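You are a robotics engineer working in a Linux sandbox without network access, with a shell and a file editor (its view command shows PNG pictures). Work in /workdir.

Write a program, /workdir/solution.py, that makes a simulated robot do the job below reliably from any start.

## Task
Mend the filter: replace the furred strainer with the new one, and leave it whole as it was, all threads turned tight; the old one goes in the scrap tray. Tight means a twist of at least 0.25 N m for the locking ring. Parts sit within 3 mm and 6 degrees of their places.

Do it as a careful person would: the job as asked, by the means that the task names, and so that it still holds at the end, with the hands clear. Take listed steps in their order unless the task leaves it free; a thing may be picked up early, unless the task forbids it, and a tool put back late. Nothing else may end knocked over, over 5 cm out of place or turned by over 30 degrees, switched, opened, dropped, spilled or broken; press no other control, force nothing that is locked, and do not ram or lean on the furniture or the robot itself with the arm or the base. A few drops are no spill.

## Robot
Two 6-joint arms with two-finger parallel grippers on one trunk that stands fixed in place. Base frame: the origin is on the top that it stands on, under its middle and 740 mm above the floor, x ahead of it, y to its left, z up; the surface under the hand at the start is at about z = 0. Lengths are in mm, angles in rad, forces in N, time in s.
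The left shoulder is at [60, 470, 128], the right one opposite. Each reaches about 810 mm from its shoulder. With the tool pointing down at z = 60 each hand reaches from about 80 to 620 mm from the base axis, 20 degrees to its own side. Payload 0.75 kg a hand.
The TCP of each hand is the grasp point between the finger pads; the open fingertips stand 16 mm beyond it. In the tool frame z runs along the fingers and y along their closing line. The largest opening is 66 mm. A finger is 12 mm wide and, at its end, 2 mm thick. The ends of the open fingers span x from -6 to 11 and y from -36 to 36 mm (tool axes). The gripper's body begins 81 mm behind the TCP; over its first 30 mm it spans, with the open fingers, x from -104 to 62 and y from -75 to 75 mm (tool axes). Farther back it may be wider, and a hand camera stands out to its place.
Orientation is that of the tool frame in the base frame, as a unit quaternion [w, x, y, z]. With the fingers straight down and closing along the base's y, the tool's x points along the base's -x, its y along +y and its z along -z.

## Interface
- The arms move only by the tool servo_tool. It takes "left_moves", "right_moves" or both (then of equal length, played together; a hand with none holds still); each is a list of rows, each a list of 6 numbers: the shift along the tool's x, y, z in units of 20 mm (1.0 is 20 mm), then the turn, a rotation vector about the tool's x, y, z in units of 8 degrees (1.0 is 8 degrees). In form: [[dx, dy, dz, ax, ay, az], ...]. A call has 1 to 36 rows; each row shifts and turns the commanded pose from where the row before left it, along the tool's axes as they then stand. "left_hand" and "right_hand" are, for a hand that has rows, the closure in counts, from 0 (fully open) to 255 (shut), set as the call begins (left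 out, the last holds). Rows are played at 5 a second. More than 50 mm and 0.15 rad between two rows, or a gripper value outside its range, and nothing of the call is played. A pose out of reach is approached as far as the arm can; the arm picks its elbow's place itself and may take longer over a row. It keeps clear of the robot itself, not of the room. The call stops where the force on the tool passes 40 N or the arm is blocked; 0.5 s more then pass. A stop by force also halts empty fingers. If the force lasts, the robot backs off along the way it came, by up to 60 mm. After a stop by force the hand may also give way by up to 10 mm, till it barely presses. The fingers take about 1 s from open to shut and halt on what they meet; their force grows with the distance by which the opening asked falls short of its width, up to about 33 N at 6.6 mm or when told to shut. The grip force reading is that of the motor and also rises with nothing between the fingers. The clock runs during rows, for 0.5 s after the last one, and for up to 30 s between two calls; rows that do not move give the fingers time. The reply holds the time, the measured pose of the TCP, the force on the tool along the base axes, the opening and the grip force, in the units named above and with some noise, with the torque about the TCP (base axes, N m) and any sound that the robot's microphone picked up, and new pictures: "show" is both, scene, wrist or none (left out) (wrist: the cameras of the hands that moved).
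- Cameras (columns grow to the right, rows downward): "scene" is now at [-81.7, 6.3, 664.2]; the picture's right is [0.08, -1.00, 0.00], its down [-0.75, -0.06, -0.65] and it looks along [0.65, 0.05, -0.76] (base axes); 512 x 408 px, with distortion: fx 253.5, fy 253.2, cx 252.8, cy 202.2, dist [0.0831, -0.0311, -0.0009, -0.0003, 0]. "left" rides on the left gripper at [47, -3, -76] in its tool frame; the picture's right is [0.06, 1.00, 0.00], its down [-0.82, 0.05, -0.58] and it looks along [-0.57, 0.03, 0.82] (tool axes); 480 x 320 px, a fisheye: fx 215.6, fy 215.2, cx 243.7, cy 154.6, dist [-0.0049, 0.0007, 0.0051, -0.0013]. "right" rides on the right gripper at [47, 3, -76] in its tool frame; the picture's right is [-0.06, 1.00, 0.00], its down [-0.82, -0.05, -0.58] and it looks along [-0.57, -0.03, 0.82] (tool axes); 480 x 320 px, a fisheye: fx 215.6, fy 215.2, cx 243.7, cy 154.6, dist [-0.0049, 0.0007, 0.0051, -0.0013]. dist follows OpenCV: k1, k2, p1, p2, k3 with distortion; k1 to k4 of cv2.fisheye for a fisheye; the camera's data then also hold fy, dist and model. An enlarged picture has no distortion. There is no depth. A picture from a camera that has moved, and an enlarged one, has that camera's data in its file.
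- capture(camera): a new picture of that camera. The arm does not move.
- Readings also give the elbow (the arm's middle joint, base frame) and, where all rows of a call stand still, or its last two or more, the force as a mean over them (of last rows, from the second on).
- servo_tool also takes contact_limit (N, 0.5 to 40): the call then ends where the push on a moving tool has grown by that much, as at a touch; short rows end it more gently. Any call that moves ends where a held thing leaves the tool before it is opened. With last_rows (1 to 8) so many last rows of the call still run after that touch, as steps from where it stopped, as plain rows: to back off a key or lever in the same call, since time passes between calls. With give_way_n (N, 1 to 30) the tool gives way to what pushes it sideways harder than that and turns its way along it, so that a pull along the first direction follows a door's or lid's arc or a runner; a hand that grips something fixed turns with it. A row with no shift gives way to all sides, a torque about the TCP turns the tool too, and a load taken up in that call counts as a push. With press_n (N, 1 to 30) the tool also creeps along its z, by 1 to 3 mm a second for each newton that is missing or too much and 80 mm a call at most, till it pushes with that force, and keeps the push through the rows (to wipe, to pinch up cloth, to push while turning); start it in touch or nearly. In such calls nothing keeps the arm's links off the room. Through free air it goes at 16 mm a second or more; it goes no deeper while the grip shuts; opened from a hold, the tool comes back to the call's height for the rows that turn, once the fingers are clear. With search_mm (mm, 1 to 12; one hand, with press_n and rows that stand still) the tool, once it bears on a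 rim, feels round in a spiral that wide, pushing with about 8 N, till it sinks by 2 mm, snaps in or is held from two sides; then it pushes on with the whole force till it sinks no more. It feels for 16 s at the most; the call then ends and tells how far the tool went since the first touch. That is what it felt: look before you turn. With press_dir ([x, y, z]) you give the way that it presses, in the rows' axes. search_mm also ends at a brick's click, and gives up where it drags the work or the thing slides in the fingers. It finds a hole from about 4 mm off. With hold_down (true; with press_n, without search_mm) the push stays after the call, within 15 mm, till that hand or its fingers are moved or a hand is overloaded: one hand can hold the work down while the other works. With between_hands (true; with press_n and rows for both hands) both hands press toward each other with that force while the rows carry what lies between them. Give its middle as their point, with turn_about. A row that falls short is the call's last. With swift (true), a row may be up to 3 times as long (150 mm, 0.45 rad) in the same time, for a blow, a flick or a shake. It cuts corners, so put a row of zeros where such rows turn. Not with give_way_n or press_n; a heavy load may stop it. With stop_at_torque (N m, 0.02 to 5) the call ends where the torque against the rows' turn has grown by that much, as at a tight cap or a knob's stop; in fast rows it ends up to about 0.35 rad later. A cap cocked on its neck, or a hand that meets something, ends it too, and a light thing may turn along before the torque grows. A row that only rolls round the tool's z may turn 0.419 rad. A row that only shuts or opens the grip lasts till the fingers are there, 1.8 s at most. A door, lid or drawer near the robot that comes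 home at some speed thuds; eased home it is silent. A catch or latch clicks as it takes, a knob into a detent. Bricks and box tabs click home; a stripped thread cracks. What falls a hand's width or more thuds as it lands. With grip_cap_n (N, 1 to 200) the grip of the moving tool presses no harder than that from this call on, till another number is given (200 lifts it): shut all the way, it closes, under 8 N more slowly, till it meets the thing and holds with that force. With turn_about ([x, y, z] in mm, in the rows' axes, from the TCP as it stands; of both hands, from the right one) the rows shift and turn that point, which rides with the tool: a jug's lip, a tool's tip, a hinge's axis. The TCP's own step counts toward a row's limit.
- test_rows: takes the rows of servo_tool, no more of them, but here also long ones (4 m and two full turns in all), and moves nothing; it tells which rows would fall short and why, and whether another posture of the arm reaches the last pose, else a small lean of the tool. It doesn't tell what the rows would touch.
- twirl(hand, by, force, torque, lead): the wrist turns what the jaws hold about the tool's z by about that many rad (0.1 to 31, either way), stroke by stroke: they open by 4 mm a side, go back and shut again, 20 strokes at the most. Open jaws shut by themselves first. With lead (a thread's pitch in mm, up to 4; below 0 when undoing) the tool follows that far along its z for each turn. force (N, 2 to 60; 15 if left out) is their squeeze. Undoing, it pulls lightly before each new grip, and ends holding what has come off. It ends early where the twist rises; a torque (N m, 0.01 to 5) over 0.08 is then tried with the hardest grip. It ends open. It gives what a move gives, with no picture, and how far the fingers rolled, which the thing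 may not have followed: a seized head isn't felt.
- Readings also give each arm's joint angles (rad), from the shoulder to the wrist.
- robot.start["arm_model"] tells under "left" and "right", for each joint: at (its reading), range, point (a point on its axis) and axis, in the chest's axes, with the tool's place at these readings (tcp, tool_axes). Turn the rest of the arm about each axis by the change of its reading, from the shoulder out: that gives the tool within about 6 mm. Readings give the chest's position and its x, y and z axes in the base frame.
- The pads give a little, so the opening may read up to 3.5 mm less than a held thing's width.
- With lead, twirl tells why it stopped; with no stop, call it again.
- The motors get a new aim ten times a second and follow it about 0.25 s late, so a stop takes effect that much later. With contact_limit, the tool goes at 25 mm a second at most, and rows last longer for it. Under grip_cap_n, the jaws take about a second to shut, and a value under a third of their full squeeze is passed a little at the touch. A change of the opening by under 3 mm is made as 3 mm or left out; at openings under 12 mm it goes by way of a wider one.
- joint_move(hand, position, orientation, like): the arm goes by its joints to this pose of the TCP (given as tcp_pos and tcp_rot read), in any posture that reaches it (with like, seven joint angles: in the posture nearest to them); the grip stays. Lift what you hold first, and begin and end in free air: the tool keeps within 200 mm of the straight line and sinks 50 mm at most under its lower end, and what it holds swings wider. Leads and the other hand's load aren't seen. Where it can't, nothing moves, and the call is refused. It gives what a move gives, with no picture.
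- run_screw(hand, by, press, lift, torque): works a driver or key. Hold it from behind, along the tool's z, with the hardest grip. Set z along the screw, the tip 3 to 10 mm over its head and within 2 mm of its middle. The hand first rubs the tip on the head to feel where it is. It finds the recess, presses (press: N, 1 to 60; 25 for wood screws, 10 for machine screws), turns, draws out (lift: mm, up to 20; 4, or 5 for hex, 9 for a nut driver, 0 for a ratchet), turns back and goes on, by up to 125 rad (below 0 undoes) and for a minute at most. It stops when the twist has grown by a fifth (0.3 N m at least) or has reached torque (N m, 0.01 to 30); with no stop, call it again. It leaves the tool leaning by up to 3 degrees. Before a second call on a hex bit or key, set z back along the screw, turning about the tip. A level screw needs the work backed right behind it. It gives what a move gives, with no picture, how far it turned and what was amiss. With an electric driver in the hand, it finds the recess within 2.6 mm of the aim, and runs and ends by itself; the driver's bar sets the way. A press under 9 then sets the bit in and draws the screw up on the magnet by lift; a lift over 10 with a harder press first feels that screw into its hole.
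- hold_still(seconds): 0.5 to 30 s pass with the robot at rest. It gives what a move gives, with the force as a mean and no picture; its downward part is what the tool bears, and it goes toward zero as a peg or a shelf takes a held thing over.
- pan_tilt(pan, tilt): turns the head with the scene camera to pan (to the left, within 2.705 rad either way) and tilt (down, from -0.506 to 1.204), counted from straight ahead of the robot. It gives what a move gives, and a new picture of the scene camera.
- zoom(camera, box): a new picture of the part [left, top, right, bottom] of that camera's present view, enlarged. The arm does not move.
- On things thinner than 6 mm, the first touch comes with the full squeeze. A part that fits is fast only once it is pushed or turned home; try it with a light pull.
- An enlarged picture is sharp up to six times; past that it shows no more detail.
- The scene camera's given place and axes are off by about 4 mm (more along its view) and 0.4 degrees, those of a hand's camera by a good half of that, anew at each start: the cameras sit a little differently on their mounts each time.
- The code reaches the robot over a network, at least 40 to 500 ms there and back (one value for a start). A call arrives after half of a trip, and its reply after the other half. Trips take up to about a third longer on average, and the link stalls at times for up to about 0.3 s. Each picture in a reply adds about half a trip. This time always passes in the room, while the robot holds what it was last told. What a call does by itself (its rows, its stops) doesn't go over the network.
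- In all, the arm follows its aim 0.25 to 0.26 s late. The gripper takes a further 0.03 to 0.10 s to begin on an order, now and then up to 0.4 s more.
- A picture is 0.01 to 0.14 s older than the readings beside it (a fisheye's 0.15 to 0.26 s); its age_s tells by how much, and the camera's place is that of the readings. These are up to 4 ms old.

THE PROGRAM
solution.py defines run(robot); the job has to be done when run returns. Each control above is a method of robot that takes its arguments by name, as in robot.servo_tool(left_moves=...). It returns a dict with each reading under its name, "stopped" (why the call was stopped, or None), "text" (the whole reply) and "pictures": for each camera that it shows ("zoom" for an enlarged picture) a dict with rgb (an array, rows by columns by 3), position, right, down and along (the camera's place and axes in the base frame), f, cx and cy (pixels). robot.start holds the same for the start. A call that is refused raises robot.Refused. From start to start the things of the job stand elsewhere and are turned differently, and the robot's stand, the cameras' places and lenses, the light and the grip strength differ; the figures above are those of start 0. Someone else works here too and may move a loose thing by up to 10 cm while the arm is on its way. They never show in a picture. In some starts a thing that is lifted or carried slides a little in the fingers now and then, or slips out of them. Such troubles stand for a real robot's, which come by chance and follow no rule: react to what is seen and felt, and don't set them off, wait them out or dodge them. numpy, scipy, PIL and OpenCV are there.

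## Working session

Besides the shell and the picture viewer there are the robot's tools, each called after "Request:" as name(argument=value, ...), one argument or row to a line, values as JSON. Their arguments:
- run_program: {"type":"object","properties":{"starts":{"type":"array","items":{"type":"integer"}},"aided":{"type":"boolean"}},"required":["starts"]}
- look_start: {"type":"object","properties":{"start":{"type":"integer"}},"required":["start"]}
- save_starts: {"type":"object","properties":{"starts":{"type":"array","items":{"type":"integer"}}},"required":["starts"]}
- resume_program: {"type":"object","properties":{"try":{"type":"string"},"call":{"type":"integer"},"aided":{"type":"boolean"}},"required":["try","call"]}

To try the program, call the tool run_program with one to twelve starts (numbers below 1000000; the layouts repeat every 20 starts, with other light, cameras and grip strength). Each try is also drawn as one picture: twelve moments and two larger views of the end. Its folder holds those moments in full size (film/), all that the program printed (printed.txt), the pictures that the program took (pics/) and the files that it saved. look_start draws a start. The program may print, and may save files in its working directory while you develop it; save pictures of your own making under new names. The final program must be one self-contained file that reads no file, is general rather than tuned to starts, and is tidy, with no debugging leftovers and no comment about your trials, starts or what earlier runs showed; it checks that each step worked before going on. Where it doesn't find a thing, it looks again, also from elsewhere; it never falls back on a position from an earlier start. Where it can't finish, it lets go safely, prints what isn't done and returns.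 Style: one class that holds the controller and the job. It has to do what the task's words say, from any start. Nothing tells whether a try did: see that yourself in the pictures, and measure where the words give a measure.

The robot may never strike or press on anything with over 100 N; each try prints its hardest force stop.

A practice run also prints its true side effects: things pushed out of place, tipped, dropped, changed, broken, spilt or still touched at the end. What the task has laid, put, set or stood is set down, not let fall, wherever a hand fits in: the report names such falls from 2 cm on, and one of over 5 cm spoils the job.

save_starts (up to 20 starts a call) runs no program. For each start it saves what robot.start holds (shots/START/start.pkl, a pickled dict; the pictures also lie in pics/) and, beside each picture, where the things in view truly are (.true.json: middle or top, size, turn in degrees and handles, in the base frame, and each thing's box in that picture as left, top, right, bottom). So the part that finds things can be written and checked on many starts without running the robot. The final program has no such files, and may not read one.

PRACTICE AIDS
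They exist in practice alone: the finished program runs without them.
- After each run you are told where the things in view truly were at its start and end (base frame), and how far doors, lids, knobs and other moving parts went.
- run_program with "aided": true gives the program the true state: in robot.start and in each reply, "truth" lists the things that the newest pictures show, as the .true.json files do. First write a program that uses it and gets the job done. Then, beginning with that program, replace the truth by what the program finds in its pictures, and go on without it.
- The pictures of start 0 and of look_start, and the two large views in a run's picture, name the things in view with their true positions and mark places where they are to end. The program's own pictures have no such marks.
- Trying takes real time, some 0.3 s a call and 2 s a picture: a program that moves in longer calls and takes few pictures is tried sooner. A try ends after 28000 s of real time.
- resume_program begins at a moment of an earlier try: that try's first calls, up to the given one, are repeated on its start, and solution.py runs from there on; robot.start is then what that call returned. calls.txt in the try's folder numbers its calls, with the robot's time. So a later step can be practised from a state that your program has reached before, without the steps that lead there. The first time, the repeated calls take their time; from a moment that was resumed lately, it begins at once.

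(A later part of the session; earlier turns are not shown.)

```bash
cd /workdir; ls; ls dev; wc -l dev/main.py; cat dev/build.sh
```

```text
dev
log.txt
pics
runs
shots
solution.py
start0
base.py
base2.py
build.sh
col.py
core.py
dbg.py
dbg2.py
e1.py
e10.py
e11.py
e12.py
e13.py
e2.py
e3.py
e4.py
e5.py
e6.py
e7.py
e8.py
e9.py
ex.py
fit0.py
kin.py
main.py
main_025.py
main_029.py
main_031.py
main_035.py
main_040.py
mont.py
mount.pkl
off.py
plot.py
t_all.py
t_cast.py
t_col.py
t_find.py
t_load.py
t_show.py
t_sight.py
t_white.py
t_white2.py
tint.py
vis0.py
x1.py
x2.py
x26.py
x27.py
x3.py
x31.py
x32.py
x33.py
x36.py
x37.py
x38.py
x39.py
x40.py
1140 dev/main.py
#!/bin/bash
# build.sh [RUN/cN|-] ["label of the checkpoint to stop at"]   dev build ;  build.sh final
cd /workdir
if [ "$1" = final ]; then grep -v '# DEBUG$' dev/main.py > solution.py; exit; fi
F=None; [ -n "$1" ] && [ "$1" != - ] && F="'$1'"
{ cat dev/main.py; echo "FROM = $F; LAST = '$2'"; cat dev/dbg2.py; } > solution.py
```

```bash
cd /workdir; sed -n 1,420p dev/main.py
```

```text
"""Replaces the strainer of a water filter.

The filter is taken apart from the top (ring, bowl, cap, strainer) and built up again in reverse.
Things are found by fitting their outlines to pictures; the same fits keep the arms calibrated
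against the filter's head. Lengths are in mm, angles in rad, forces in N, twists in N m.
"""
from collections import namedtuple
from functools import partial
from itertools import product

import cv2
import numpy as np
from scipy.ndimage import gaussian_filter1d
from scipy.spatial.transform import Rotation

HANDS = ("left", "right")
UP = np.array([0.0, 0.0, 1.0])
POINTING_DOWN = np.diag([-1.0, 1.0, -1.0])

# The joints that move, and how far friction typically keeps each behind its aim.
JOINTS = [0, 1, 3, 4, 5, 6]
FRICTION_LAG = np.array([5.0, 12.0, 9.0, 2.0, 2.0, 2.0]) * 1e-3

# What is estimated along the way: each arm's joint offsets, and x, y and yaw of the filter's head.
SLOT = {"left": slice(0, 6), "right": slice(6, 12), "head": slice(12, 15)}

# A shut finger in the tool's axes: where it grips, its edges (from, to, outward) and its hull.
GRIP_POINT = np.array([3.0, 0.0, 11.0])
FINGER_EDGES = (((7.0, -0.16, 16.05), (-0.5, -0.22, 15.96), (0, -1, 0)),
                ((-3.0, 0.16, 12.3), (-18.6, 4.53, -30.0), (0, -1, 0)),
                ((12.3, 11.02, -5.0), (8.6, 2.64, 14.0), (1, 0, 0)))
FINGER_HULL = np.array([[-3, -1, 17], [10, -1, 17], [10, 4, 17], [-3, 4, 17],
                        [-27, 5, -50], [20, 5, -50], [22, 36, -50], [-27, 36, -50]], float)

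WORKSPACE, TILE = np.array([[-60.0, -490.0], [500.0, 490.0]]), 140.0
TRAVEL_HEIGHT = 190.0
ATTEMPTS = 10

# A shape is a list of upright pieces: cylinders (size is the radius) or boxes (half the sides).
# A piece without a tint only hides what lies behind it.
Piece = namedtuple("Piece", "tint size low high")
PLATE = [Piece("blue", (70, 55), 0, 10), Piece(None, 30, 10, 50)]
SCRAP_TRAY = [Piece("red", (80, 80), 0, 25)]
SEAT = [Piece("black", 16.8, 54.5, 57.5), Piece(None, 5.5, 58, 71)]
RING = [Piece("dark", 29.1, 0.5, 19)]
GLASS = [Piece("glass", 20, 10, 96.5)]
STUB = Piece(None, 8.5, 70, 78)
INSIDES = Piece(None, 21, 70, 152)
LEAST_LEVEL = {"rust": 0.3}

# grip: where it is held; width: the opening there; seat: its height on the head; entry: the
# height from which it is guided by what is under it; tier: how many parts go on before it.
Part = namedtuple("Part", "shape top grip width seat entry tier")
PARTS = {"old strainer": Part([Piece("rust", 15, 0, 70), STUB], 78, 50, 28.5, 58, 71, 0),
         "new strainer": Part([Piece("white", 15, 0, 70), STUB], 78, 50, 28.5, 58, 71, 0),
         "cap": Part([Piece("blue", 13, 1.3, 13.7)], 15, 13, 24.7, 128, 136, 1),
         "bowl": Part(RING + GLASS, 98, 58, 38.7, 54, 152, 2)}
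ORDER = ["new strainer", "cap", "bowl"]

# The bowl is in the way of a grip from above, so a leaning hand swings round the ring's axis.
RING_LEAN, RING_SWING, RING_GRIP, RING_WIDTH, RING_PULL = 0.61, 0.9, 12.5, 56.7, 12.0
# The ring's height when tight and when off its thread, and how far it hangs below a lifted bowl.
RING_TIGHT, RING_FREE, RING_HANG, PITCH = 45.0, 51.0, 9.0, 2.0
RUNNING_TWIST, TWIST_AIM, TWIST_ENOUGH = 0.1, 0.39, 0.3

Fit = namedtuple("Fit", "pose change covariance share")
inverse = np.linalg.inv


def turn(vector):
    return cv2.Rodrigues(np.asarray(vector, float))[0]


def unit(v):
    return v / (np.linalg.norm(v, axis=-1, keepdims=True) + 1e-12)


def frame(position=(0, 0, 0), axes=np.eye(3)):
    pose = np.eye(4)
    pose[:3, :3], pose[:3, 3] = axes, position
    return pose


def moved(pose, points):
    return np.asarray(points, float) @ pose[:3, :3].T + pose[:3, 3]


def nudged(pose, change):
    """The pose shifted by change[:3] and turned by change[3:] in its own axes."""
    return pose @ frame(change[:3], turn(change[3:]))


def gap(a, b):
    """Shift and turn, in outer axes, that lead from pose a to pose b."""
    return np.r_[b[:3, 3] - a[:3, 3], Rotation.from_matrix(b[:3, :3] @ a[:3, :3].T).as_rotvec()]


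def tilt_of(pose):
    return np.arccos(np.clip(pose[2, 2], -1, 1))


def grip_frame(lean):
    """The upright frame between the fingertips of a leaning tool, in the tool's axes."""
    return frame(GRIP_POINT, (turn([0, -lean, 0]) @ POINTING_DOWN).T)


def variances(*deviations):
    return np.diag(np.square(deviations, dtype=float))


def camera_pose(picture):
    axes = np.array([picture["right"], picture["down"], picture["along"]], float).T
    return frame(picture["position"], Rotation.from_matrix(axes).as_matrix())


def project(picture, points):
    """Pixels of points that are given in the camera's axes."""
    x, y, z = np.moveaxis(points, -1, 0)
    k = picture.get("dist")
    if picture.get("model") == "fisheye":
        r = np.hypot(x, y) + 1e-9
        t = np.minimum(np.arctan2(r, z), 1.5)
        g = t * np.polyval([k[3], k[2], k[1], k[0], 1], t * t) / r
        a, b = x * g, y * g
    else:
        a, b = x / np.maximum(z, 1.0), y / np.maximum(z, 1.0)
        if k is not None:
            g = np.polyval([k[4], k[1], k[0], 1], np.minimum(a * a + b * b, 2.5))
            a, b = a * g, b * g
    return np.stack([a * picture["f"] + picture["cx"], b * picture.get("fy", picture["f"]) + picture["cy"]], -1)


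def in_view(picture, pixels, margin=0):
    return ((pixels >= margin) & (pixels <= np.array(picture["rgb"].shape[1::-1]) - 1 - margin)).all(-1)


def sample(image, pixels):
    return cv2.remap(image, pixels.astype(np.float32), None, cv2.INTER_LINEAR, borderMode=cv2.BORDER_REPLICATE)


def log_colours(picture):
    return np.log(cv2.GaussianBlur(picture["rgb"].astype(np.float32), (0, 0), 0.7) + 20)


def colour_cast(picture):
    """The camera's cast, from the darkest things in view: the robot's own grey parts."""
    colours = log_colours(picture).reshape(-1, 3)
    colours = colours[colours.mean(1) > 3.5]
    light = colours.mean(1)
    return np.median((colours - light[:, None])[light <= np.quantile(light, 0.15)], axis=0)


def whiteness(colours, cast):
    """High where the picture is bright and as near to grey as its cast and its overexposure allow."""
    grey = np.minimum((colours - cast).max(2, keepdims=True) + cast, np.log(np.float32(275)))
    return 0.3 * colours.min(2) - np.minimum((grey - colours).max(2), 0.3)


def tinted(picture, tint):
    """An image of two layers: one in which things of that tint stand out, and the brightness."""
    if tint not in picture:
        colours = log_colours(picture)
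        r, g, b = np.moveaxis(colours, 2, 0)
        light = (r + g + b) / 3
        layer = {"blue": lambda: np.maximum(b - (g + r) / 2, -0.1),
                 "glass": lambda: np.clip(b - r, -0.1, 0.3) - 0.3 * light,
                 "red": lambda: np.maximum(r - g, 0.2),
                 "rust": lambda: np.clip(r - g, -0.1, 0.35) + np.clip(g - b, 0.1, 0.35),
                 "white": lambda: whiteness(colours, picture["cast"]),
                 "dark": lambda: -0.4 * light - np.clip(2 * g - r - b, -0.05, 0.2) - 0.5 * np.clip(b - r - 0.1, 0, 0.4),
                 "black": lambda: -0.5 * light}[tint]()
        picture[tint] = np.dstack([layer, picture["rgb"].mean(2, np.float32) + 20])
    return picture[tint]


def raised(shape, height):
    return [piece._replace(low=piece.low + height, high=piece.high + height) for piece in shape]


def hull_points(shape, margin=0.0):
    points = []
    for piece in shape:
        if np.isscalar(piece.size):
            angle = np.arange(12) * np.pi / 6
            rim = np.c_[np.cos(angle), np.sin(angle)] * (piece.size + margin)
        else:
            rim = np.array([[1, 1], [1, -1], [-1, -1], [-1, 1]]) * np.add(piece.size, margin)
        points += [np.c_[rim, np.full(len(rim), z)] for z in (piece.low, piece.high)]
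    return np.concatenate(points)


def box_outline(piece, eye, n=20, rounding=2.0):
    """Rows of (point, tangent, outward normal) along the silhouette of a flat box."""
    sides = []
    for axis, sign in ((0, 1), (0, -1), (1, 1), (1, -1)):
        out, along = sign * np.eye(3)[axis], np.eye(3)[1 - axis]
        near = eye @ out > piece.size[axis]
        line = out * (piece.size[axis] - rounding) + UP * (piece.low + rounding if near else piece.high - rounding)
        line = line + np.linspace(-1, 1, n)[:, None] * along * (piece.size[1 - axis] - 8)
        normal = unit(np.cross(along, line - eye))
        normal *= np.sign(normal @ (out - UP if near else out + UP))[:, None]
        sides.append(np.stack([line + rounding * normal, np.tile(along, (n, 1)), normal], 1))
    return np.concatenate(sides)


def cylinder_outline(piece, eye, n=14):
    """Rows of (point, tangent, outward normal) along the silhouette of a cylinder."""
    toward = np.arctan2(eye[1], eye[0])
    half = np.arccos(min(1.0, piece.size / np.hypot(eye[0], eye[1])))
    spread = np.linspace(-0.93, 0.93, n)
    near, far = toward + half * spread, toward + np.pi + (np.pi - half) * spread
    heights = (piece.low + piece.high + spread * (piece.high - piece.low)) / 2
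    strokes = [(near if eye[2] > piece.low else far, piece.low, True),
               (far if eye[2] > piece.high else near, piece.high, True),
               (np.full(n, toward - half), heights, False),
               (np.full(n, toward + half), heights, False)]
    rows = []
    for angle, z, is_rim in strokes:
        out = np.c_[np.cos(angle), np.sin(angle), np.zeros(n)]
        tangent = np.cross(UP, out) if is_rim else np.tile(UP, (n, 1))
        rows.append(np.stack([out * piece.size + np.outer(z, UP), tangent, out], 1))
    return np.concatenate(rows)


def hidden(piece, eye, points):
    """Which points the cylinder hides from the eye."""
    ray = points - eye
    rise = np.where(np.abs(ray[:, 2]) < 1e-9, 1e-9, ray[:, 2])
    a, b = np.sort(np.clip([(piece.low + 0.1 - eye[2]) / rise, (piece.high - 0.1 - eye[2]) / rise], 0, 1), axis=0)
    t = np.clip(-(ray[:, :2] @ eye[:2]) / ((ray[:, :2] ** 2).sum(1) + 1e-9), a, b)
    return (b > a) & (np.linalg.norm(eye[:2] + t[:, None] * ray[:, :2], axis=1) < piece.size + 0.5)


def outline(shape, eye):
    """The visible silhouette of a shape, as a list of (tint, rows)."""
    solid = [piece for piece in shape if np.isscalar(piece.size) and piece.tint != "glass"]
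    strokes = []
    for piece in shape:
        if piece.tint:
            rows = (cylinder_outline if np.isscalar(piece.size) else box_outline)(piece, eye)
            for other in solid:
                if other is not piece:
                    rows = rows[~hidden(other, eye, rows[:, 0])]
            strokes.append((piece.tint, rows))
    return strokes


def find_edges(image, pixels, normals, reach):
    """How far along its normal from each pixel the tint falls off, how steeply and from what level,
    and whether the picture is washed out there.

    The image holds tint and brightness; weighting by the latter keeps an edge from drifting to its darker side.
    """
    steps = np.arange(-reach - 3, reach + 3.01, 0.5)
    line = pixels[:, None] + steps[:, None] * normals[:, None]
    across = (normals[:, ::-1] * [-1, 1])[:, None]
    profile = np.mean([sample(image, line + side * across) for side in (-2, -1, 0, 1, 2)], axis=0)
    fall = -2 * gaussian_filter1d(profile[..., 0], 2.0, axis=1, order=1)
    contrast = fall * profile[..., 1]
    each = np.arange(len(pixels))
    rough = 6 + (fall[:, 6:-6] / (1 + (steps[6:-6] / reach) ** 2)).argmax(1)
    best = rough - 3 + contrast[each[:, None], rough[:, None] + np.arange(-3, 4)].argmax(1)
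    a, b, c = (contrast[each, best + i] for i in (-1, 0, 1))
    shift = steps[best] + 0.25 * np.clip((a - c) / np.minimum(a - 2 * b + c, -1e-6), -1, 1)
    return shift, fall[each, rough], profile[each, rough - 6, 0], profile[..., 1].min(1) > 268


def fit_outline(picture, pose, strokes_for, prior, reaches, blocked=None, change=np.zeros(6)):
    """Fit a thing's pose in the camera's axes, searching ever nearer to its outline.

    Returns the change of the pose, its covariance and the share of the outline that was found.
    """
    information, share = inverse(prior), 0.0
    for reach in reaches:
        now = nudged(pose, change)
        found, wanted = [np.zeros((0, 8))], 0
        for tint, rows in strokes_for(inverse(now)[:3, 3]):
            at, ahead, out = (project(picture, moved(now, rows[:, 0] + 0.1 * d)) for d in (0, rows[:, 1], rows[:, 2]))
            normal = unit(ahead - at)[:, ::-1] * [-1, 1]
            normal *= np.sign(((out - at) * normal).sum(1))[:, None]
            keep = in_view(picture, at, 4)
            if blocked is not None:
                keep[keep] = ~blocked[at[keep, 1].astype(int), at[keep, 0].astype(int)]
            if not keep.any():
                continue
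            grain = moved(now, rows[keep, 0])[:, 2] / picture["f"]
            span = max(4, round(reach / np.median(grain)))
            shift, fall, level, washed_out = find_edges(tinted(picture, tint), at[keep], normal[keep], span)
            edges = np.c_[rows[keep, 0], normal[keep], at[keep] + shift[:, None] * normal[keep], grain]
            clear = (fall > 0.008) & (level > LEAST_LEVEL.get(tint, -np.inf))
            found.append(edges[clear])
            wanted += np.where(washed_out & ~clear, 0.25, 1).sum()
        found = np.concatenate(found)
        if len(found) < 10:
            return np.zeros(6), prior, 0.0

        def misses(y):
            offset = project(picture, moved(nudged(pose, y), found[:, :3])) - found[:, 5:7]
            return (offset * found[:, 3:5]).sum(1) * found[:, 7]

        tolerance = np.maximum(0.3, 0.6 * found[:, 7])
        for width in (1.0, 0.5, 0.25, 0.25, 0.25):
            miss = misses(change)
            slope = np.array([misses(change + 1e-4 * e) - miss for e in np.eye(6)]).T / 1e-4
            weight = 1 / (1 + (miss / np.maximum(tolerance, width * reach)) ** 2) ** 2 / (2 * tolerance) ** 2
            covariance = inverse(information + slope.T @ (slope * weight[:, None]))
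            change = change - covariance @ (information @ change + slope.T @ (weight * miss))
        share = (np.abs(misses(change)) < 2.5 * tolerance).sum() / wanted
    picture.setdefault("marks", []).append((project(picture, moved(nudged(pose, change), found[:, :3])), found[:, 5:7], share))  # DEBUG
    return change, covariance, share


def scan(picture, camera, pose, shape, span):
    """Slide a shape over the table. Returns how well its outline stands out at best, and that pose."""
    step = 4.0 if np.isscalar(shape[0].size) else 10.0
    line = np.arange(-span, span + 1, step)
    shifts, scores = np.stack(np.meshgrid(line, line, 0), -1).reshape(-1, 1, 3), []
    for tint, rows in outline(shape, moved(inverse(pose), camera[:3, 3])):
        if len(rows):
            sides = (moved(pose, rows[::2, 0] + side * rows[::2, 2]) + shifts for side in (-step, step))
            inner, outer = (project(picture, moved(inverse(camera), points)) for points in sides)
            contrast = (sample(tinted(picture, tint), inner) - sample(tinted(picture, tint), outer))[..., 0]
            scores.append(np.tanh(contrast / 0.15) * (in_view(picture, inner) & in_view(picture, outer)))
    score = np.concatenate(scores, 1).mean(1)
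    return score.max(), frame(shifts[score.argmax(), 0]) @ pose


def carrying_height(name):
    return max(PARTS[name].entry + 20, 120)


def excess(twists):
    """The twists read so far, less that of the freely running ring, which includes the arm's friction."""
    twists = np.array([RUNNING_TWIST] * 5 + twists)
    return twists - np.median(twists)


def at_stop(twists):
    last = excess(twists)
    return (last[-2:].min() > 0.25 and last[-2:].mean() > TWIST_AIM) or last[-5:].min() > 0.2


class FilterChange:
    """The controller of both arms and the job. A step that goes wrong raises RuntimeError."""

    def __init__(self, robot):
        self.robot = robot
        self.troubles = (RuntimeError, ValueError, robot.Refused)
        self.reading = start = robot.start
        self.lens = dict(start["pictures"])
        self.cast = {camera: colour_cast(picture) for camera, picture in self.lens.items()}
        self.belief = np.zeros(15)
        self.spread = variances(*[0.03, 0.03, 0.03, 0.04, 0.04, 0.04] * 2, 0, 0, 0)
        self.arm, self.mount, self.guide, self.held, self.as_gripped = {}, {}, {}, {}, {}
        self.aim, self.way, self.lag, self.doubt = {}, {}, {}, {}
        chest = frame(start["chest position"], np.array(start["chest axes"]).T)
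        for hand in HANDS:
            model = start["arm_model"][hand]
            axes = Rotation.from_matrix(np.array(model["tool_axes"]).T).as_matrix()
            self.arm[hand] = dict(at=np.array(model["at"])[JOINTS], range=np.array(model["range"])[JOINTS],
                                  point=moved(chest, np.array(model["point"])[JOINTS]),
                                  axis=unit(np.array(model["axis"])[JOINTS] @ chest[:3, :3].T),
                                  tool=chest @ frame(model["tcp"], axes))
            self.mount[hand] = inverse(self.read_pose(hand)) @ camera_pose(self.lens[hand])
            self.guide[hand], self.held[hand] = grip_frame(0), None
            self.aim[hand], self.way[hand] = self.joints(hand), np.zeros(6)
            self.lag[hand] = np.c_[np.zeros(6), FRICTION_LAG]
            self.doubt[hand] = np.array([variances(5e-3, 0.3 * lag) for lag in FRICTION_LAG])
        self.stack = ["old strainer", "cap", "bowl"]
        self.ring_height, self.screwed, self.tight = RING_TIGHT, True, False
        self.places, self.table = {}, None
        self.registered, self.active = set(), None

    # ---- kinematics ----

    def forward(self, hand, q):
        """The tool's pose at these joint angles, and its derivatives by them."""
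        arm, pose, points, axes = self.arm[hand], np.eye(4), [], []
        for point, axis, angle in zip(arm["point"], arm["axis"], q - arm["at"]):
            points.append(moved(pose, point))
            axes.append(pose[:3, :3] @ axis)
            step = turn(axis * angle)
            pose = pose @ frame(point - step @ point, step)
        pose = pose @ arm["tool"]
        return pose, np.r_[np.cross(axes, pose[:3, 3] - points).T, np.transpose(axes)]

    def backward(self, hand, goal, q):
        """Joint angles near q that give the pose."""
        weight = np.array([1, 1, 1, 200, 200, 200.0])
        for _ in range(60):
            pose, jacobian = self.forward(hand, q)
            miss, jacobian = gap(pose, goal) * weight, jacobian * weight[:, None]
            size = np.linalg.norm(miss)
            if size < 0.01:
                break
            step = np.linalg.solve(jacobian.T @ jacobian + np.eye(6) * (1 + size), jacobian.T @ miss)
            q = np.clip(q + step * min(1, 0.4 / np.abs(step).max()), *self.arm[hand]["range"].T)
        if size > 2:
            raise RuntimeError("the %s arm cannot reach %s" % (hand, goal[:3, 3].round()))
        return q

    def read_pose(self, hand):
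        w, x, y, z = self.reading[hand + "_tcp_rot"]
        return frame(self.reading[hand + "_tcp_pos"], Rotation.from_quat([x, y, z, w]).as_matrix())

    def joints(self, hand):
        """The calibrated joint angles; the finer reading of the TCP makes up for their rounding."""
        q = np.array(self.reading[hand + "_joint angles"])[JOINTS]
        pose, jacobian = self.forward(hand, q)
        jacobian, miss = jacobian[:3], self.read_pose(hand)[:3, 3] - pose[:3, 3]
        return q + jacobian.T @ np.linalg.solve(jacobian @ jacobian.T + np.eye(3) * 5e3, miss) + self.belief[SLOT[hand]]

    def pose(self, hand):
        return self.forward(hand, self.joints(hand))[0]

    def point(self, hand):
        """Where the guided point is: between the fingertips, or at the foot of the held part."""
        return (self.pose(hand) @ self.guide[hand])[:3, 3]

    def force(self, hand):
```

```bash
cd /workdir; sed -n 420,800p dev/main.py
```

```text
    def force(self, hand):
        return np.array(self.reading[hand + "_contact_force"])

    def outward(self, hand, place):
        return np.asarray(place)[..., :2] - self.arm[hand]["point"][0, :2]

    def station(self, hand, place, swing=0.0):
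        """The tool's pose that has the guided frame upright at the place, facing away from the shoulder."""
        x, y = self.outward(hand, place)
        return frame(place, turn(UP * (np.arctan2(y, x) + swing))) @ inverse(self.guide[hand])

    def nearest_hand(self, *places):
        return min(HANDS, key=lambda hand: max(np.linalg.norm(self.outward(hand, place)) for place in places))

    def lean_for(self, hand, height, *places):
        """The least lean with which the arm reaches over the places without stretching."""
        distance = max(np.linalg.norm(self.outward(hand, place)) for place in places)
        leans = np.arange(0.35, 0.9, 0.03)
        span = np.hypot(distance - 211 * np.sin(leans), height + 211 * np.cos(leans) - self.arm[hand]["point"][1, 2])
        return leans[np.maximum(span, 560).argmin()]

    # ---- motion ----

    def call(self, name, **arguments):
        reply = getattr(self.robot, name)(**arguments)
        if "left_tcp_pos" in reply:
            self.reading = reply
        return reply

    def rows_to(self, hand, aims):
        """The rows that lead the commanded pose through these joint angles."""
        rows, q = [], self.aim[hand]
        pose = self.forward(hand, q)[0]
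        for aim in aims:
            span = gap(pose, self.forward(hand, aim)[0])
            shift, angle = np.linalg.norm(span[:3]), np.linalg.norm(span[3:])
            n = 1 + int(max(shift / 40, angle / 0.13, np.abs(aim - q).max() / 0.2))
            for i in range(1, n + 1):
                last, pose = pose, self.forward(hand, q + (aim - q) * i / n)[0]
                step = gap(np.eye(4), inverse(last) @ pose)
                rows.append(np.r_[step[:3] / 20, step[3:] / np.radians(8)].tolist())
            q = aim
        self.aim[hand] = q
        return rows

    def send(self, hand, rows, **options):
        """Play the rows. Returns why they were stopped, if they were."""
        for i in range(0, len(rows), 36):
            stopped = self.call("servo_tool", **{hand + "_moves": rows[i:i + 36]}, **options)["stopped"]
            if stopped:
                self.aim[hand] = self.joints(hand) - self.belief[SLOT[hand]]
                self.way[hand] = np.zeros(6)
                self.doubt[hand][:, 0, 0] += 1e-2 ** 2
                return stopped
        return None

    def follow(self, hand, path, free=True, **options):
        """Lead the joints through the path, aiming ahead of each by what its friction holds back."""
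        lag, offset, begin = self.lag[hand], self.belief[SLOT[hand]], self.joints(hand)
        q, aim, aims, driven = begin, self.aim[hand], [], np.zeros(6, bool)
        for goal in path:
            going = np.abs(goal - q) > 5e-4
            self.way[hand] = np.where(going, np.sign(goal - q), self.way[hand])
            q = np.where(going, goal, q)
            aim = np.where(going, q - offset + lag[:, 0] + self.way[hand] * lag[:, 1], aim)
            aims.append(aim)
            driven |= going
        stopped = self.send(hand, self.rows_to(hand, aims), **options)
        if stopped:
            raise RuntimeError(stopped)
        if free:
            self.learn_lag(hand, driven, np.abs(q - begin)[:5].max())

    def learn_lag(self, hand, driven, distance):
        """A Kalman step on each driven joint's sag and friction, from how far it trails its aim."""
        lag, trail = self.lag[hand], self.aim[hand] - self.joints(hand) + self.belief[SLOT[hand]]
        drift = 1e-3 + 0.02 * distance
        for j in np.flatnonzero(driven):
            doubt = self.doubt[hand][j] + variances(drift, 30 * drift * FRICTION_LAG[j])
            h = np.array([1, self.way[hand][j]])
            gain = doubt @ h / (h @ doubt @ h + (1e-3 + 0.1 * FRICTION_LAG[j]) ** 2)
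            lag[j] += gain * (trail[j] - h @ lag[j])
            lag[j, 1] = np.clip(lag[j, 1], 0.3 * FRICTION_LAG[j], 2.0 * FRICTION_LAG[j])
            self.doubt[hand][j] = doubt - np.outer(gain, h @ doubt)

    def go(self, hand, *goals, step=25.0, **options):
        """Move the tool along straight lines through the poses."""
        q, path = self.joints(hand), []
        pose = self.forward(hand, q)[0]
        for goal in goals:
            span = gap(pose, goal)
            n = 1 + int(max(np.linalg.norm(span[:3]) / step, np.linalg.norm(span[3:]) / 0.1))
            for t in np.arange(1, n + 1) / n:
                q = self.backward(hand, frame(pose[:3, 3] + t * span[:3], turn(t * span[3:]) @ pose[:3, :3]), q)
                path.append(q)
            pose = goal
        self.follow(hand, path, **options)

    def travel(self, hand, place, height=TRAVEL_HEIGHT):
        """Go to the place from above, crossing the table no lower than the height."""
        here = self.point(hand)
        height = max(height, place[2])
        rise = [frame(UP * (height - here[2])) @ self.pose(hand)] if here[2] < height - 8 else []
        across = np.linspace(np.r_[here[:2], max(height, here[2])], np.r_[place[:2], height],
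                             2 + int(np.linalg.norm(place[:2] - here[:2]) / 74))[1:]
        down = [place] if height > place[2] else []
        self.go(hand, *rise, *(self.station(hand, p) for p in [*across, *down]))

    def settle(self, hand, place, within, swing=0.0):
        """Bring the guided point to rest at the place."""
        goal = self.station(hand, place, swing)
        for _ in range(8):
            q, miss = self.joints(hand), place - self.point(hand)
            pose, jacobian = self.forward(hand, q)
            lean = np.linalg.norm(gap(pose, goal)[3:])
            if np.linalg.norm(miss * [1, 1, 0.35]) < within and lean < 0.02:
                break
            if np.linalg.norm(self.force(hand)) > 22:
                raise RuntimeError("something is in the way of the %s hand" % hand)
            if lean < 0.015:
                lever = jacobian[:3, :3] + np.cross(jacobian[3:, :3].T, self.point(hand) - pose[:3, 3]).T
                q[:3] += lever.T @ np.linalg.solve(lever @ lever.T + np.eye(3) * 300, miss)
                self.follow(hand, [q])
            else:
                self.go(hand, goal)
        self.debug("settle", _, place - self.point(hand))  # DEBUG

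    def lower(self, hand, place, step=2.5):
        """Go down toward the place, step by step, until something bears the hand. Returns the height."""
        free_force = self.force(hand)[2]
        for z in np.arange(self.point(hand)[2] - step, place[2] - step / 2, -step):
            self.go(hand, self.station(hand, np.r_[place[:2], z]))
            force = self.force(hand)
            self.debug("lower", z, self.point(hand) - np.r_[place[:2], z], force)  # DEBUG
            if force[2] > max(free_force, 1.0) + 4.5 or np.linalg.norm(force) > 22:
                break
            free_force += 0.3 * min(force[2] - free_force, 1.0)
        return self.point(hand)[2]

    def relax(self, hand):
        """Aim where the joints are, so that the hand neither presses nor springs back."""
        self.way[hand] = np.zeros(6)
        self.send(hand, self.rows_to(hand, [self.joints(hand) - self.belief[SLOT[hand]] + self.lag[hand][:, 0]]))

    def jaws(self, hand, shut):
        self.send(hand, [[0.0] * 6], **{hand + "_hand": 255 if shut else 0})
        return self.reading[hand + "_opening"]

    def release(self, hand):
        self.relax(hand)
        self.jaws(hand, False)
        self.held[hand] = None
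        self.guide[hand] = frame(GRIP_POINT, self.guide[hand][:3, :3])

    def rest(self, hand):
        """Take the hand out of the way, to its own side."""
        x, y, _ = self.arm[hand]["point"][0]
        name = self.held[hand]
        if not name:
            self.guide[hand] = grip_frame(0.35)
        height = carrying_height(name) if name else TRAVEL_HEIGHT
        self.travel(hand, np.array([x + 256, y - 45 * np.sign(y), height if name else 240]), height)

    def withdraw(self, hand):
        """Leave off whatever the hand was doing; it keeps a part that it still holds."""
        name = self.held[hand]
        if name and abs(self.jaws(hand, True) - PARTS[name].width) < 4:
            self.inspect_load(hand)
        else:
            self.release(hand)
        self.rest(hand)

    def make_room(self, hand):
        if self.active not in (None, hand):
            self.rest(self.active)
        self.active = hand

    def use(self, hand):
        """Make room for this hand at the filter, and calibrate it there the first time."""
        self.make_room(hand)
        if hand not in self.registered:
            for lean in (0.0, 0.2, -0.2):
                self.go(hand, self.pose(hand) @ self.guide[hand] @ inverse(grip_frame(lean)))
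                self.guide[hand] = grip_frame(lean)
                if self.calibrate_mount(hand):
                    break
            self.guide[hand] = grip_frame(0.35)
            self.view_head(hand, 100, 210)
            self.view_head(hand, 60, 170)
            self.registered.add(hand)

    # ---- vision ----

    def head(self, z=0.0):
        return np.r_[self.belief[SLOT["head"]][:2], z]

    def camera(self, name):
        return camera_pose(self.lens[name]) if name == "scene" else self.pose(name) @ self.mount[name]

    def enlarge(self, camera, points):
        """An enlarged picture of points that are given in the camera's axes."""
        lens = self.lens[camera]
        size = np.array(lens["rgb"].shape[1::-1])
        pixels = project(lens, points)
        low = np.clip(pixels.min(0) - 6, 0, size - 30)
        high = np.clip(pixels.max(0) + 6, low + 30, size)
        reply = self.call("zoom", camera=camera, box=[int(v) for v in (*low, *high)])
        return dict(reply["pictures"]["zoom"], cast=self.cast[camera])

    def blocked(self, hand, picture, by_load):
        """Where the fingers, and on request what they hold, cover the hand's picture."""
        half = [0, self.reading[hand + "_opening"] / 2, 0]
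        hulls = [(FINGER_HULL + half) * [1, side, 1] for side in (1, -1)]
        if by_load and self.held[hand]:
            hulls += [moved(self.guide[hand], hull_points([piece], 1.5)) for piece in self.shape(self.held[hand])]
        mask = np.zeros(picture["rgb"].shape[:2], np.uint8)
        for hull in hulls:
            pixels = project(picture, moved(inverse(self.mount[hand]), hull))
            cv2.fillConvexPoly(mask, cv2.convexHull(np.clip(pixels, -5e3, 5e3).astype(np.int32)), 1)
        return mask > 0

    def shape(self, name, fitted=False):
        """A part's shape as it is now: the ring rides on the thread, hangs on the bowl or lies around it."""
        if name == "bowl" and fitted:
            return raised(RING, self.ring_height - PARTS[name].seat) + GLASS
        if name == "bowl" and name in self.held.values():
            return raised(RING, -RING_HANG) + GLASS
        return PARTS[name].shape

    def filter_shape(self):
        if "bowl" in self.stack:
            return PLATE + raised(RING, self.ring_height) + [INSIDES]
        return PLATE + ([piece for name in self.stack for piece in raised(PARTS[name].shape, PARTS[name].seat)] or SEAT)

    def sight(self, camera, guesses, shape, prior, search=0.0, is_load=False):
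        """Fit a shape that is expected at the first of these poses, or else at another or within the search."""
        eye = self.camera(camera)
        hull = hull_points([piece for piece in shape if piece.tint], search + 4)
        picture = self.enlarge(camera, np.concatenate([moved(inverse(eye) @ guess, hull) for guess in guesses]))
        blocked = self.blocked(camera, picture, not is_load) if camera in HANDS else None
        best, to_beat = None, -1.0
        for guess, span in product(guesses, (0, search) if search else (0,)):
            narrow = np.isscalar(shape[0].size) and guess is guesses[0]
            reaches = (5, 3, 1.5, 1) if narrow else (14, 8, 5, 3, 1.5, 1)
            start = gap(np.eye(4), inverse(guess) @ scan(picture, eye, guess, shape, span)[1])
            change, covariance, share = fit_outline(picture, inverse(eye) @ guess, partial(outline, shape),
                                                    prior, reaches, blocked, start)
            if share > to_beat:
                to_beat = share + (0.02 if best else 0.12)
                best = Fit(nudged(guess, change), change, covariance, share)
            if to_beat > 0.98:
                break
        self.debug_fit(camera, shape, best, picture)  # DEBUG
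        return best

    def calibrate_mount(self, hand):
        """Find where the hand's camera sits, from the edges of the fingers."""
        half = [0, self.reading[hand + "_opening"] / 2, 0]
        rows = np.concatenate([np.stack(np.broadcast_arrays(np.linspace(a, b, 14) + half, unit(b - a), out), 1)
                               for a, b, out in np.array(FINGER_EDGES)])
        rows = np.r_[rows, rows * [1, -1, 1]]
        seen = inverse(self.mount[hand])
        picture = self.enlarge(hand, moved(seen, np.r_[rows[:, 0] + 4, rows[:, 0] - 4]))
        change, _, share = fit_outline(picture, seen, lambda eye: [("black", rows)],
                                       variances(4, 4, 4, 0.003, 0.003, 0.003), (8, 4, 2, 1, 1))
        self.debug("mount", hand, change * [1, 1, 1, 57, 57, 57], share, picture=picture)  # DEBUG
        if share > 0.6:
            self.mount[hand] = inverse(nudged(seen, change))
        return share > 0.6

    def unsettle_head(self, shift, yaw):
        self.spread[SLOT["head"], SLOT["head"]] += variances(shift, shift, yaw)

    def look(self, hand):
        """Correct the arm's joint offsets and the head's pose from a picture of the filter."""
        shape = self.filter_shape()
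        self.spread[SLOT[hand], SLOT[hand]] += np.eye(6) * 2e-3 ** 2
        for search in (0 if hand in self.registered else 60, 40):
            head = frame(self.head(), turn(UP * self.belief[-1]))
            tool, jacobian = self.forward(hand, self.joints(hand))
            jacobian[:3] += np.cross(jacobian[3:].T, head[:3, 3] - tool[:3, 3]).T
            slope = np.zeros((6, 15))
            slope[:, SLOT[hand]] = -jacobian
            slope[[0, 1, 5], SLOT["head"]] = np.eye(3)
            slope = np.kron(np.eye(2), head[:3, :3].T) @ slope
            prior = slope @ self.spread @ slope.T + variances(0.3, 0.3, 0.3, 1e-3, 1e-3, 1e-3)
            _, change, covariance, share = self.sight(hand, [head], shape, prior, search)
            self.debug("  surprise", change @ inverse(prior) @ change)  # DEBUG
            if share > 0.65 and change @ inverse(prior) @ change < 40:
                gain = self.spread @ slope.T @ inverse(prior)
                self.belief += gain @ change
                self.spread -= gain @ (prior - covariance) @ gain.T
                self.debug_head(hand)  # DEBUG
                return
            self.unsettle_head(20, 0.15)
            self.spread[SLOT[hand], SLOT[hand]] += np.eye(6) * 8e-3 ** 2
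        raise RuntimeError("the filter is not where it was")

    def view_head(self, hand, back, height):
        """Look at the filter from a little way off."""
        place = self.head(height) - back * np.r_[unit(self.outward(hand, self.head())), 0]
        self.travel(hand, place, height)
        self.look(hand)

    def inspect(self, hand, name, search=0.0):
        """Measure where a part stands on the table or a tray."""
        guess = frame(self.places[name])
        fit = self.sight(hand, [guess], self.shape(name), variances(15, 15, 4, 0.01, 0.01, 1e-3), search)
        if fit.share < 0.55:
            raise RuntimeError("the %s is not where it was" % name)
        self.places[name] = fit.pose[:3, 3]
        self.debug_part(name, fit.pose)  # DEBUG

    def inspect_load(self, hand):
        """Measure how the part sits in the fingers: it may have slid down or swung between them."""
        name, tool = self.held[hand], self.pose(hand)
        hold = moved(inverse(self.as_gripped[hand]), GRIP_POINT)
        guesses = [tool @ self.as_gripped[hand] @ frame(hold, turn([0, swing, 0])) @ frame(-hold - UP * slide)
                   for swing in (0, -0.25, 0.25) for slide in np.arange(0, max(PARTS[name].top - hold[2], 0) + 6, 8)]
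        lever = np.eye(6)
        lever[0, 4], lever[1, 3] = -hold[2], hold[2]
        prior = lever @ variances(1.5, 0.5, 3, 0.02, 0.06, 1e-3) @ lever.T
        fit = self.sight(hand, guesses, self.shape(name), prior, is_load=True)
        if fit.share > 0.68:
            self.guide[hand] = inverse(tool) @ fit.pose
        self.debug_part(name, self.pose(hand) @ self.guide[hand])  # DEBUG

    def is_seated(self, camera, name, head):
        """Whether the part is seen to sit squarely in its place on the head."""
        seat = head @ frame(UP * PARTS[name].seat)
        fit = self.sight(camera, [seat], self.shape(name, fitted=True), variances(1, 1, 4, 0.03, 0.03, 1e-3))
        self.debug_part(name, fit.pose)  # DEBUG
        return fit.share > 0.6 and abs(fit.change[2]) < 4 and np.linalg.norm(fit.change[3:]) < 0.1

    def find(self, camera, shape):
        """Search all that the camera sees of the table. Returns the thing's pose, or None."""
        picture = dict(self.call("capture", camera=camera)["pictures"][camera], cast=self.cast[camera])
        eye = self.camera(camera)
        yaws = [0.0] if np.isscalar(shape[0].size) else np.arange(0, np.pi, 0.2)
        tiles = product(*(np.arange(low + TILE / 2, high, TILE) for low, high in WORKSPACE.T), yaws)
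        found = [scan(picture, eye, frame([x, y, 0], turn(UP * yaw)), shape, TILE / 2) for x, y, yaw in tiles]
        for _, guess in sorted(found, key=lambda hit: -hit[0])[:3]:
            fit = self.sight(camera, [guess], shape, variances(15, 15, 4, 0.007, 0.007, 0.2))
            if fit.share > 0.6:
                return fit.pose
        return None

    def locate(self, name, shape):
        """Find a thing with the scene camera or, failing that, with a hand's camera from above."""
        pose = self.find("scene", shape)
        for hand, x in product(HANDS, (150, 280)):
            if pose is None and not self.held[hand]:
                self.make_room(hand)
                self.guide[hand] = grip_frame(0.1)
                self.travel(hand, np.array([x, 0.55 * self.arm[hand]["point"][0, 1], 240]))
                pose = self.find(hand, shape)
                self.rest(hand)
        if pose is None:
            raise RuntimeError("the %s is not to be seen" % name)
        self.debug_part(name, pose)  # DEBUG
        return pose

    def free_spot(self, hand):
        """A place on the bare table where the hand can stand a part, and later fetch the others."""
        cells = np.stack(np.meshgrid(*(np.arange(low, high + 60, 5.0) for low, high in WORKSPACE.T)), -1)
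        pixels = project(self.table, moved(inverse(self.camera("scene")), np.dstack([cells, cells[..., 0] * 0])))
        colours = cv2.blur(sample(log_colours(self.table), pixels), (3, 3))
        colours -= np.median(colours, axis=(0, 1))
        light = colours.mean(2, keepdims=True)
        bare = (np.abs(colours - light).max(2) < 0.05) & (np.abs(light[..., 0]) < 0.6) & in_view(self.table, pixels)
        room = 5 * cv2.distanceTransform(np.pad(bare, 1).astype(np.uint8), cv2.DIST_L2, 5)[1:-1, 1:-1]
        way, reach = unit(self.outward(hand, cells)), np.linalg.norm(self.outward(hand, cells), axis=2)
        apart = np.min([np.linalg.norm(cells - place[:2] + shift, axis=2)
                        for place in (self.head(), *self.places.values())
                        for shift in (0, -50 * way, 50 * unit(self.outward(hand, place)))], axis=0)
        from_mast = np.linalg.norm(cells - np.maximum((cells * way).sum(2, keepdims=True), 0) * way, axis=2)
        margin = np.min([room - 45, apart - 115, from_mast - 130, reach - 260, 540 - reach,
                         cells[..., 0] - 30, 415 - cells[..., 0]], axis=0)
        score = np.minimum(margin, 18) - 0.03 * np.linalg.norm(cells - self.head()[:2], axis=2)
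        best = np.unravel_index(score.argmax(), score.shape)
        self.debug("spot", hand, cells[best], margin[best], picture=dict(rgb=np.dstack([bare * 120, (margin > 0) * 255, (score > score.max() - .01) * 255]).astype(np.uint8)))  # DEBUG
```

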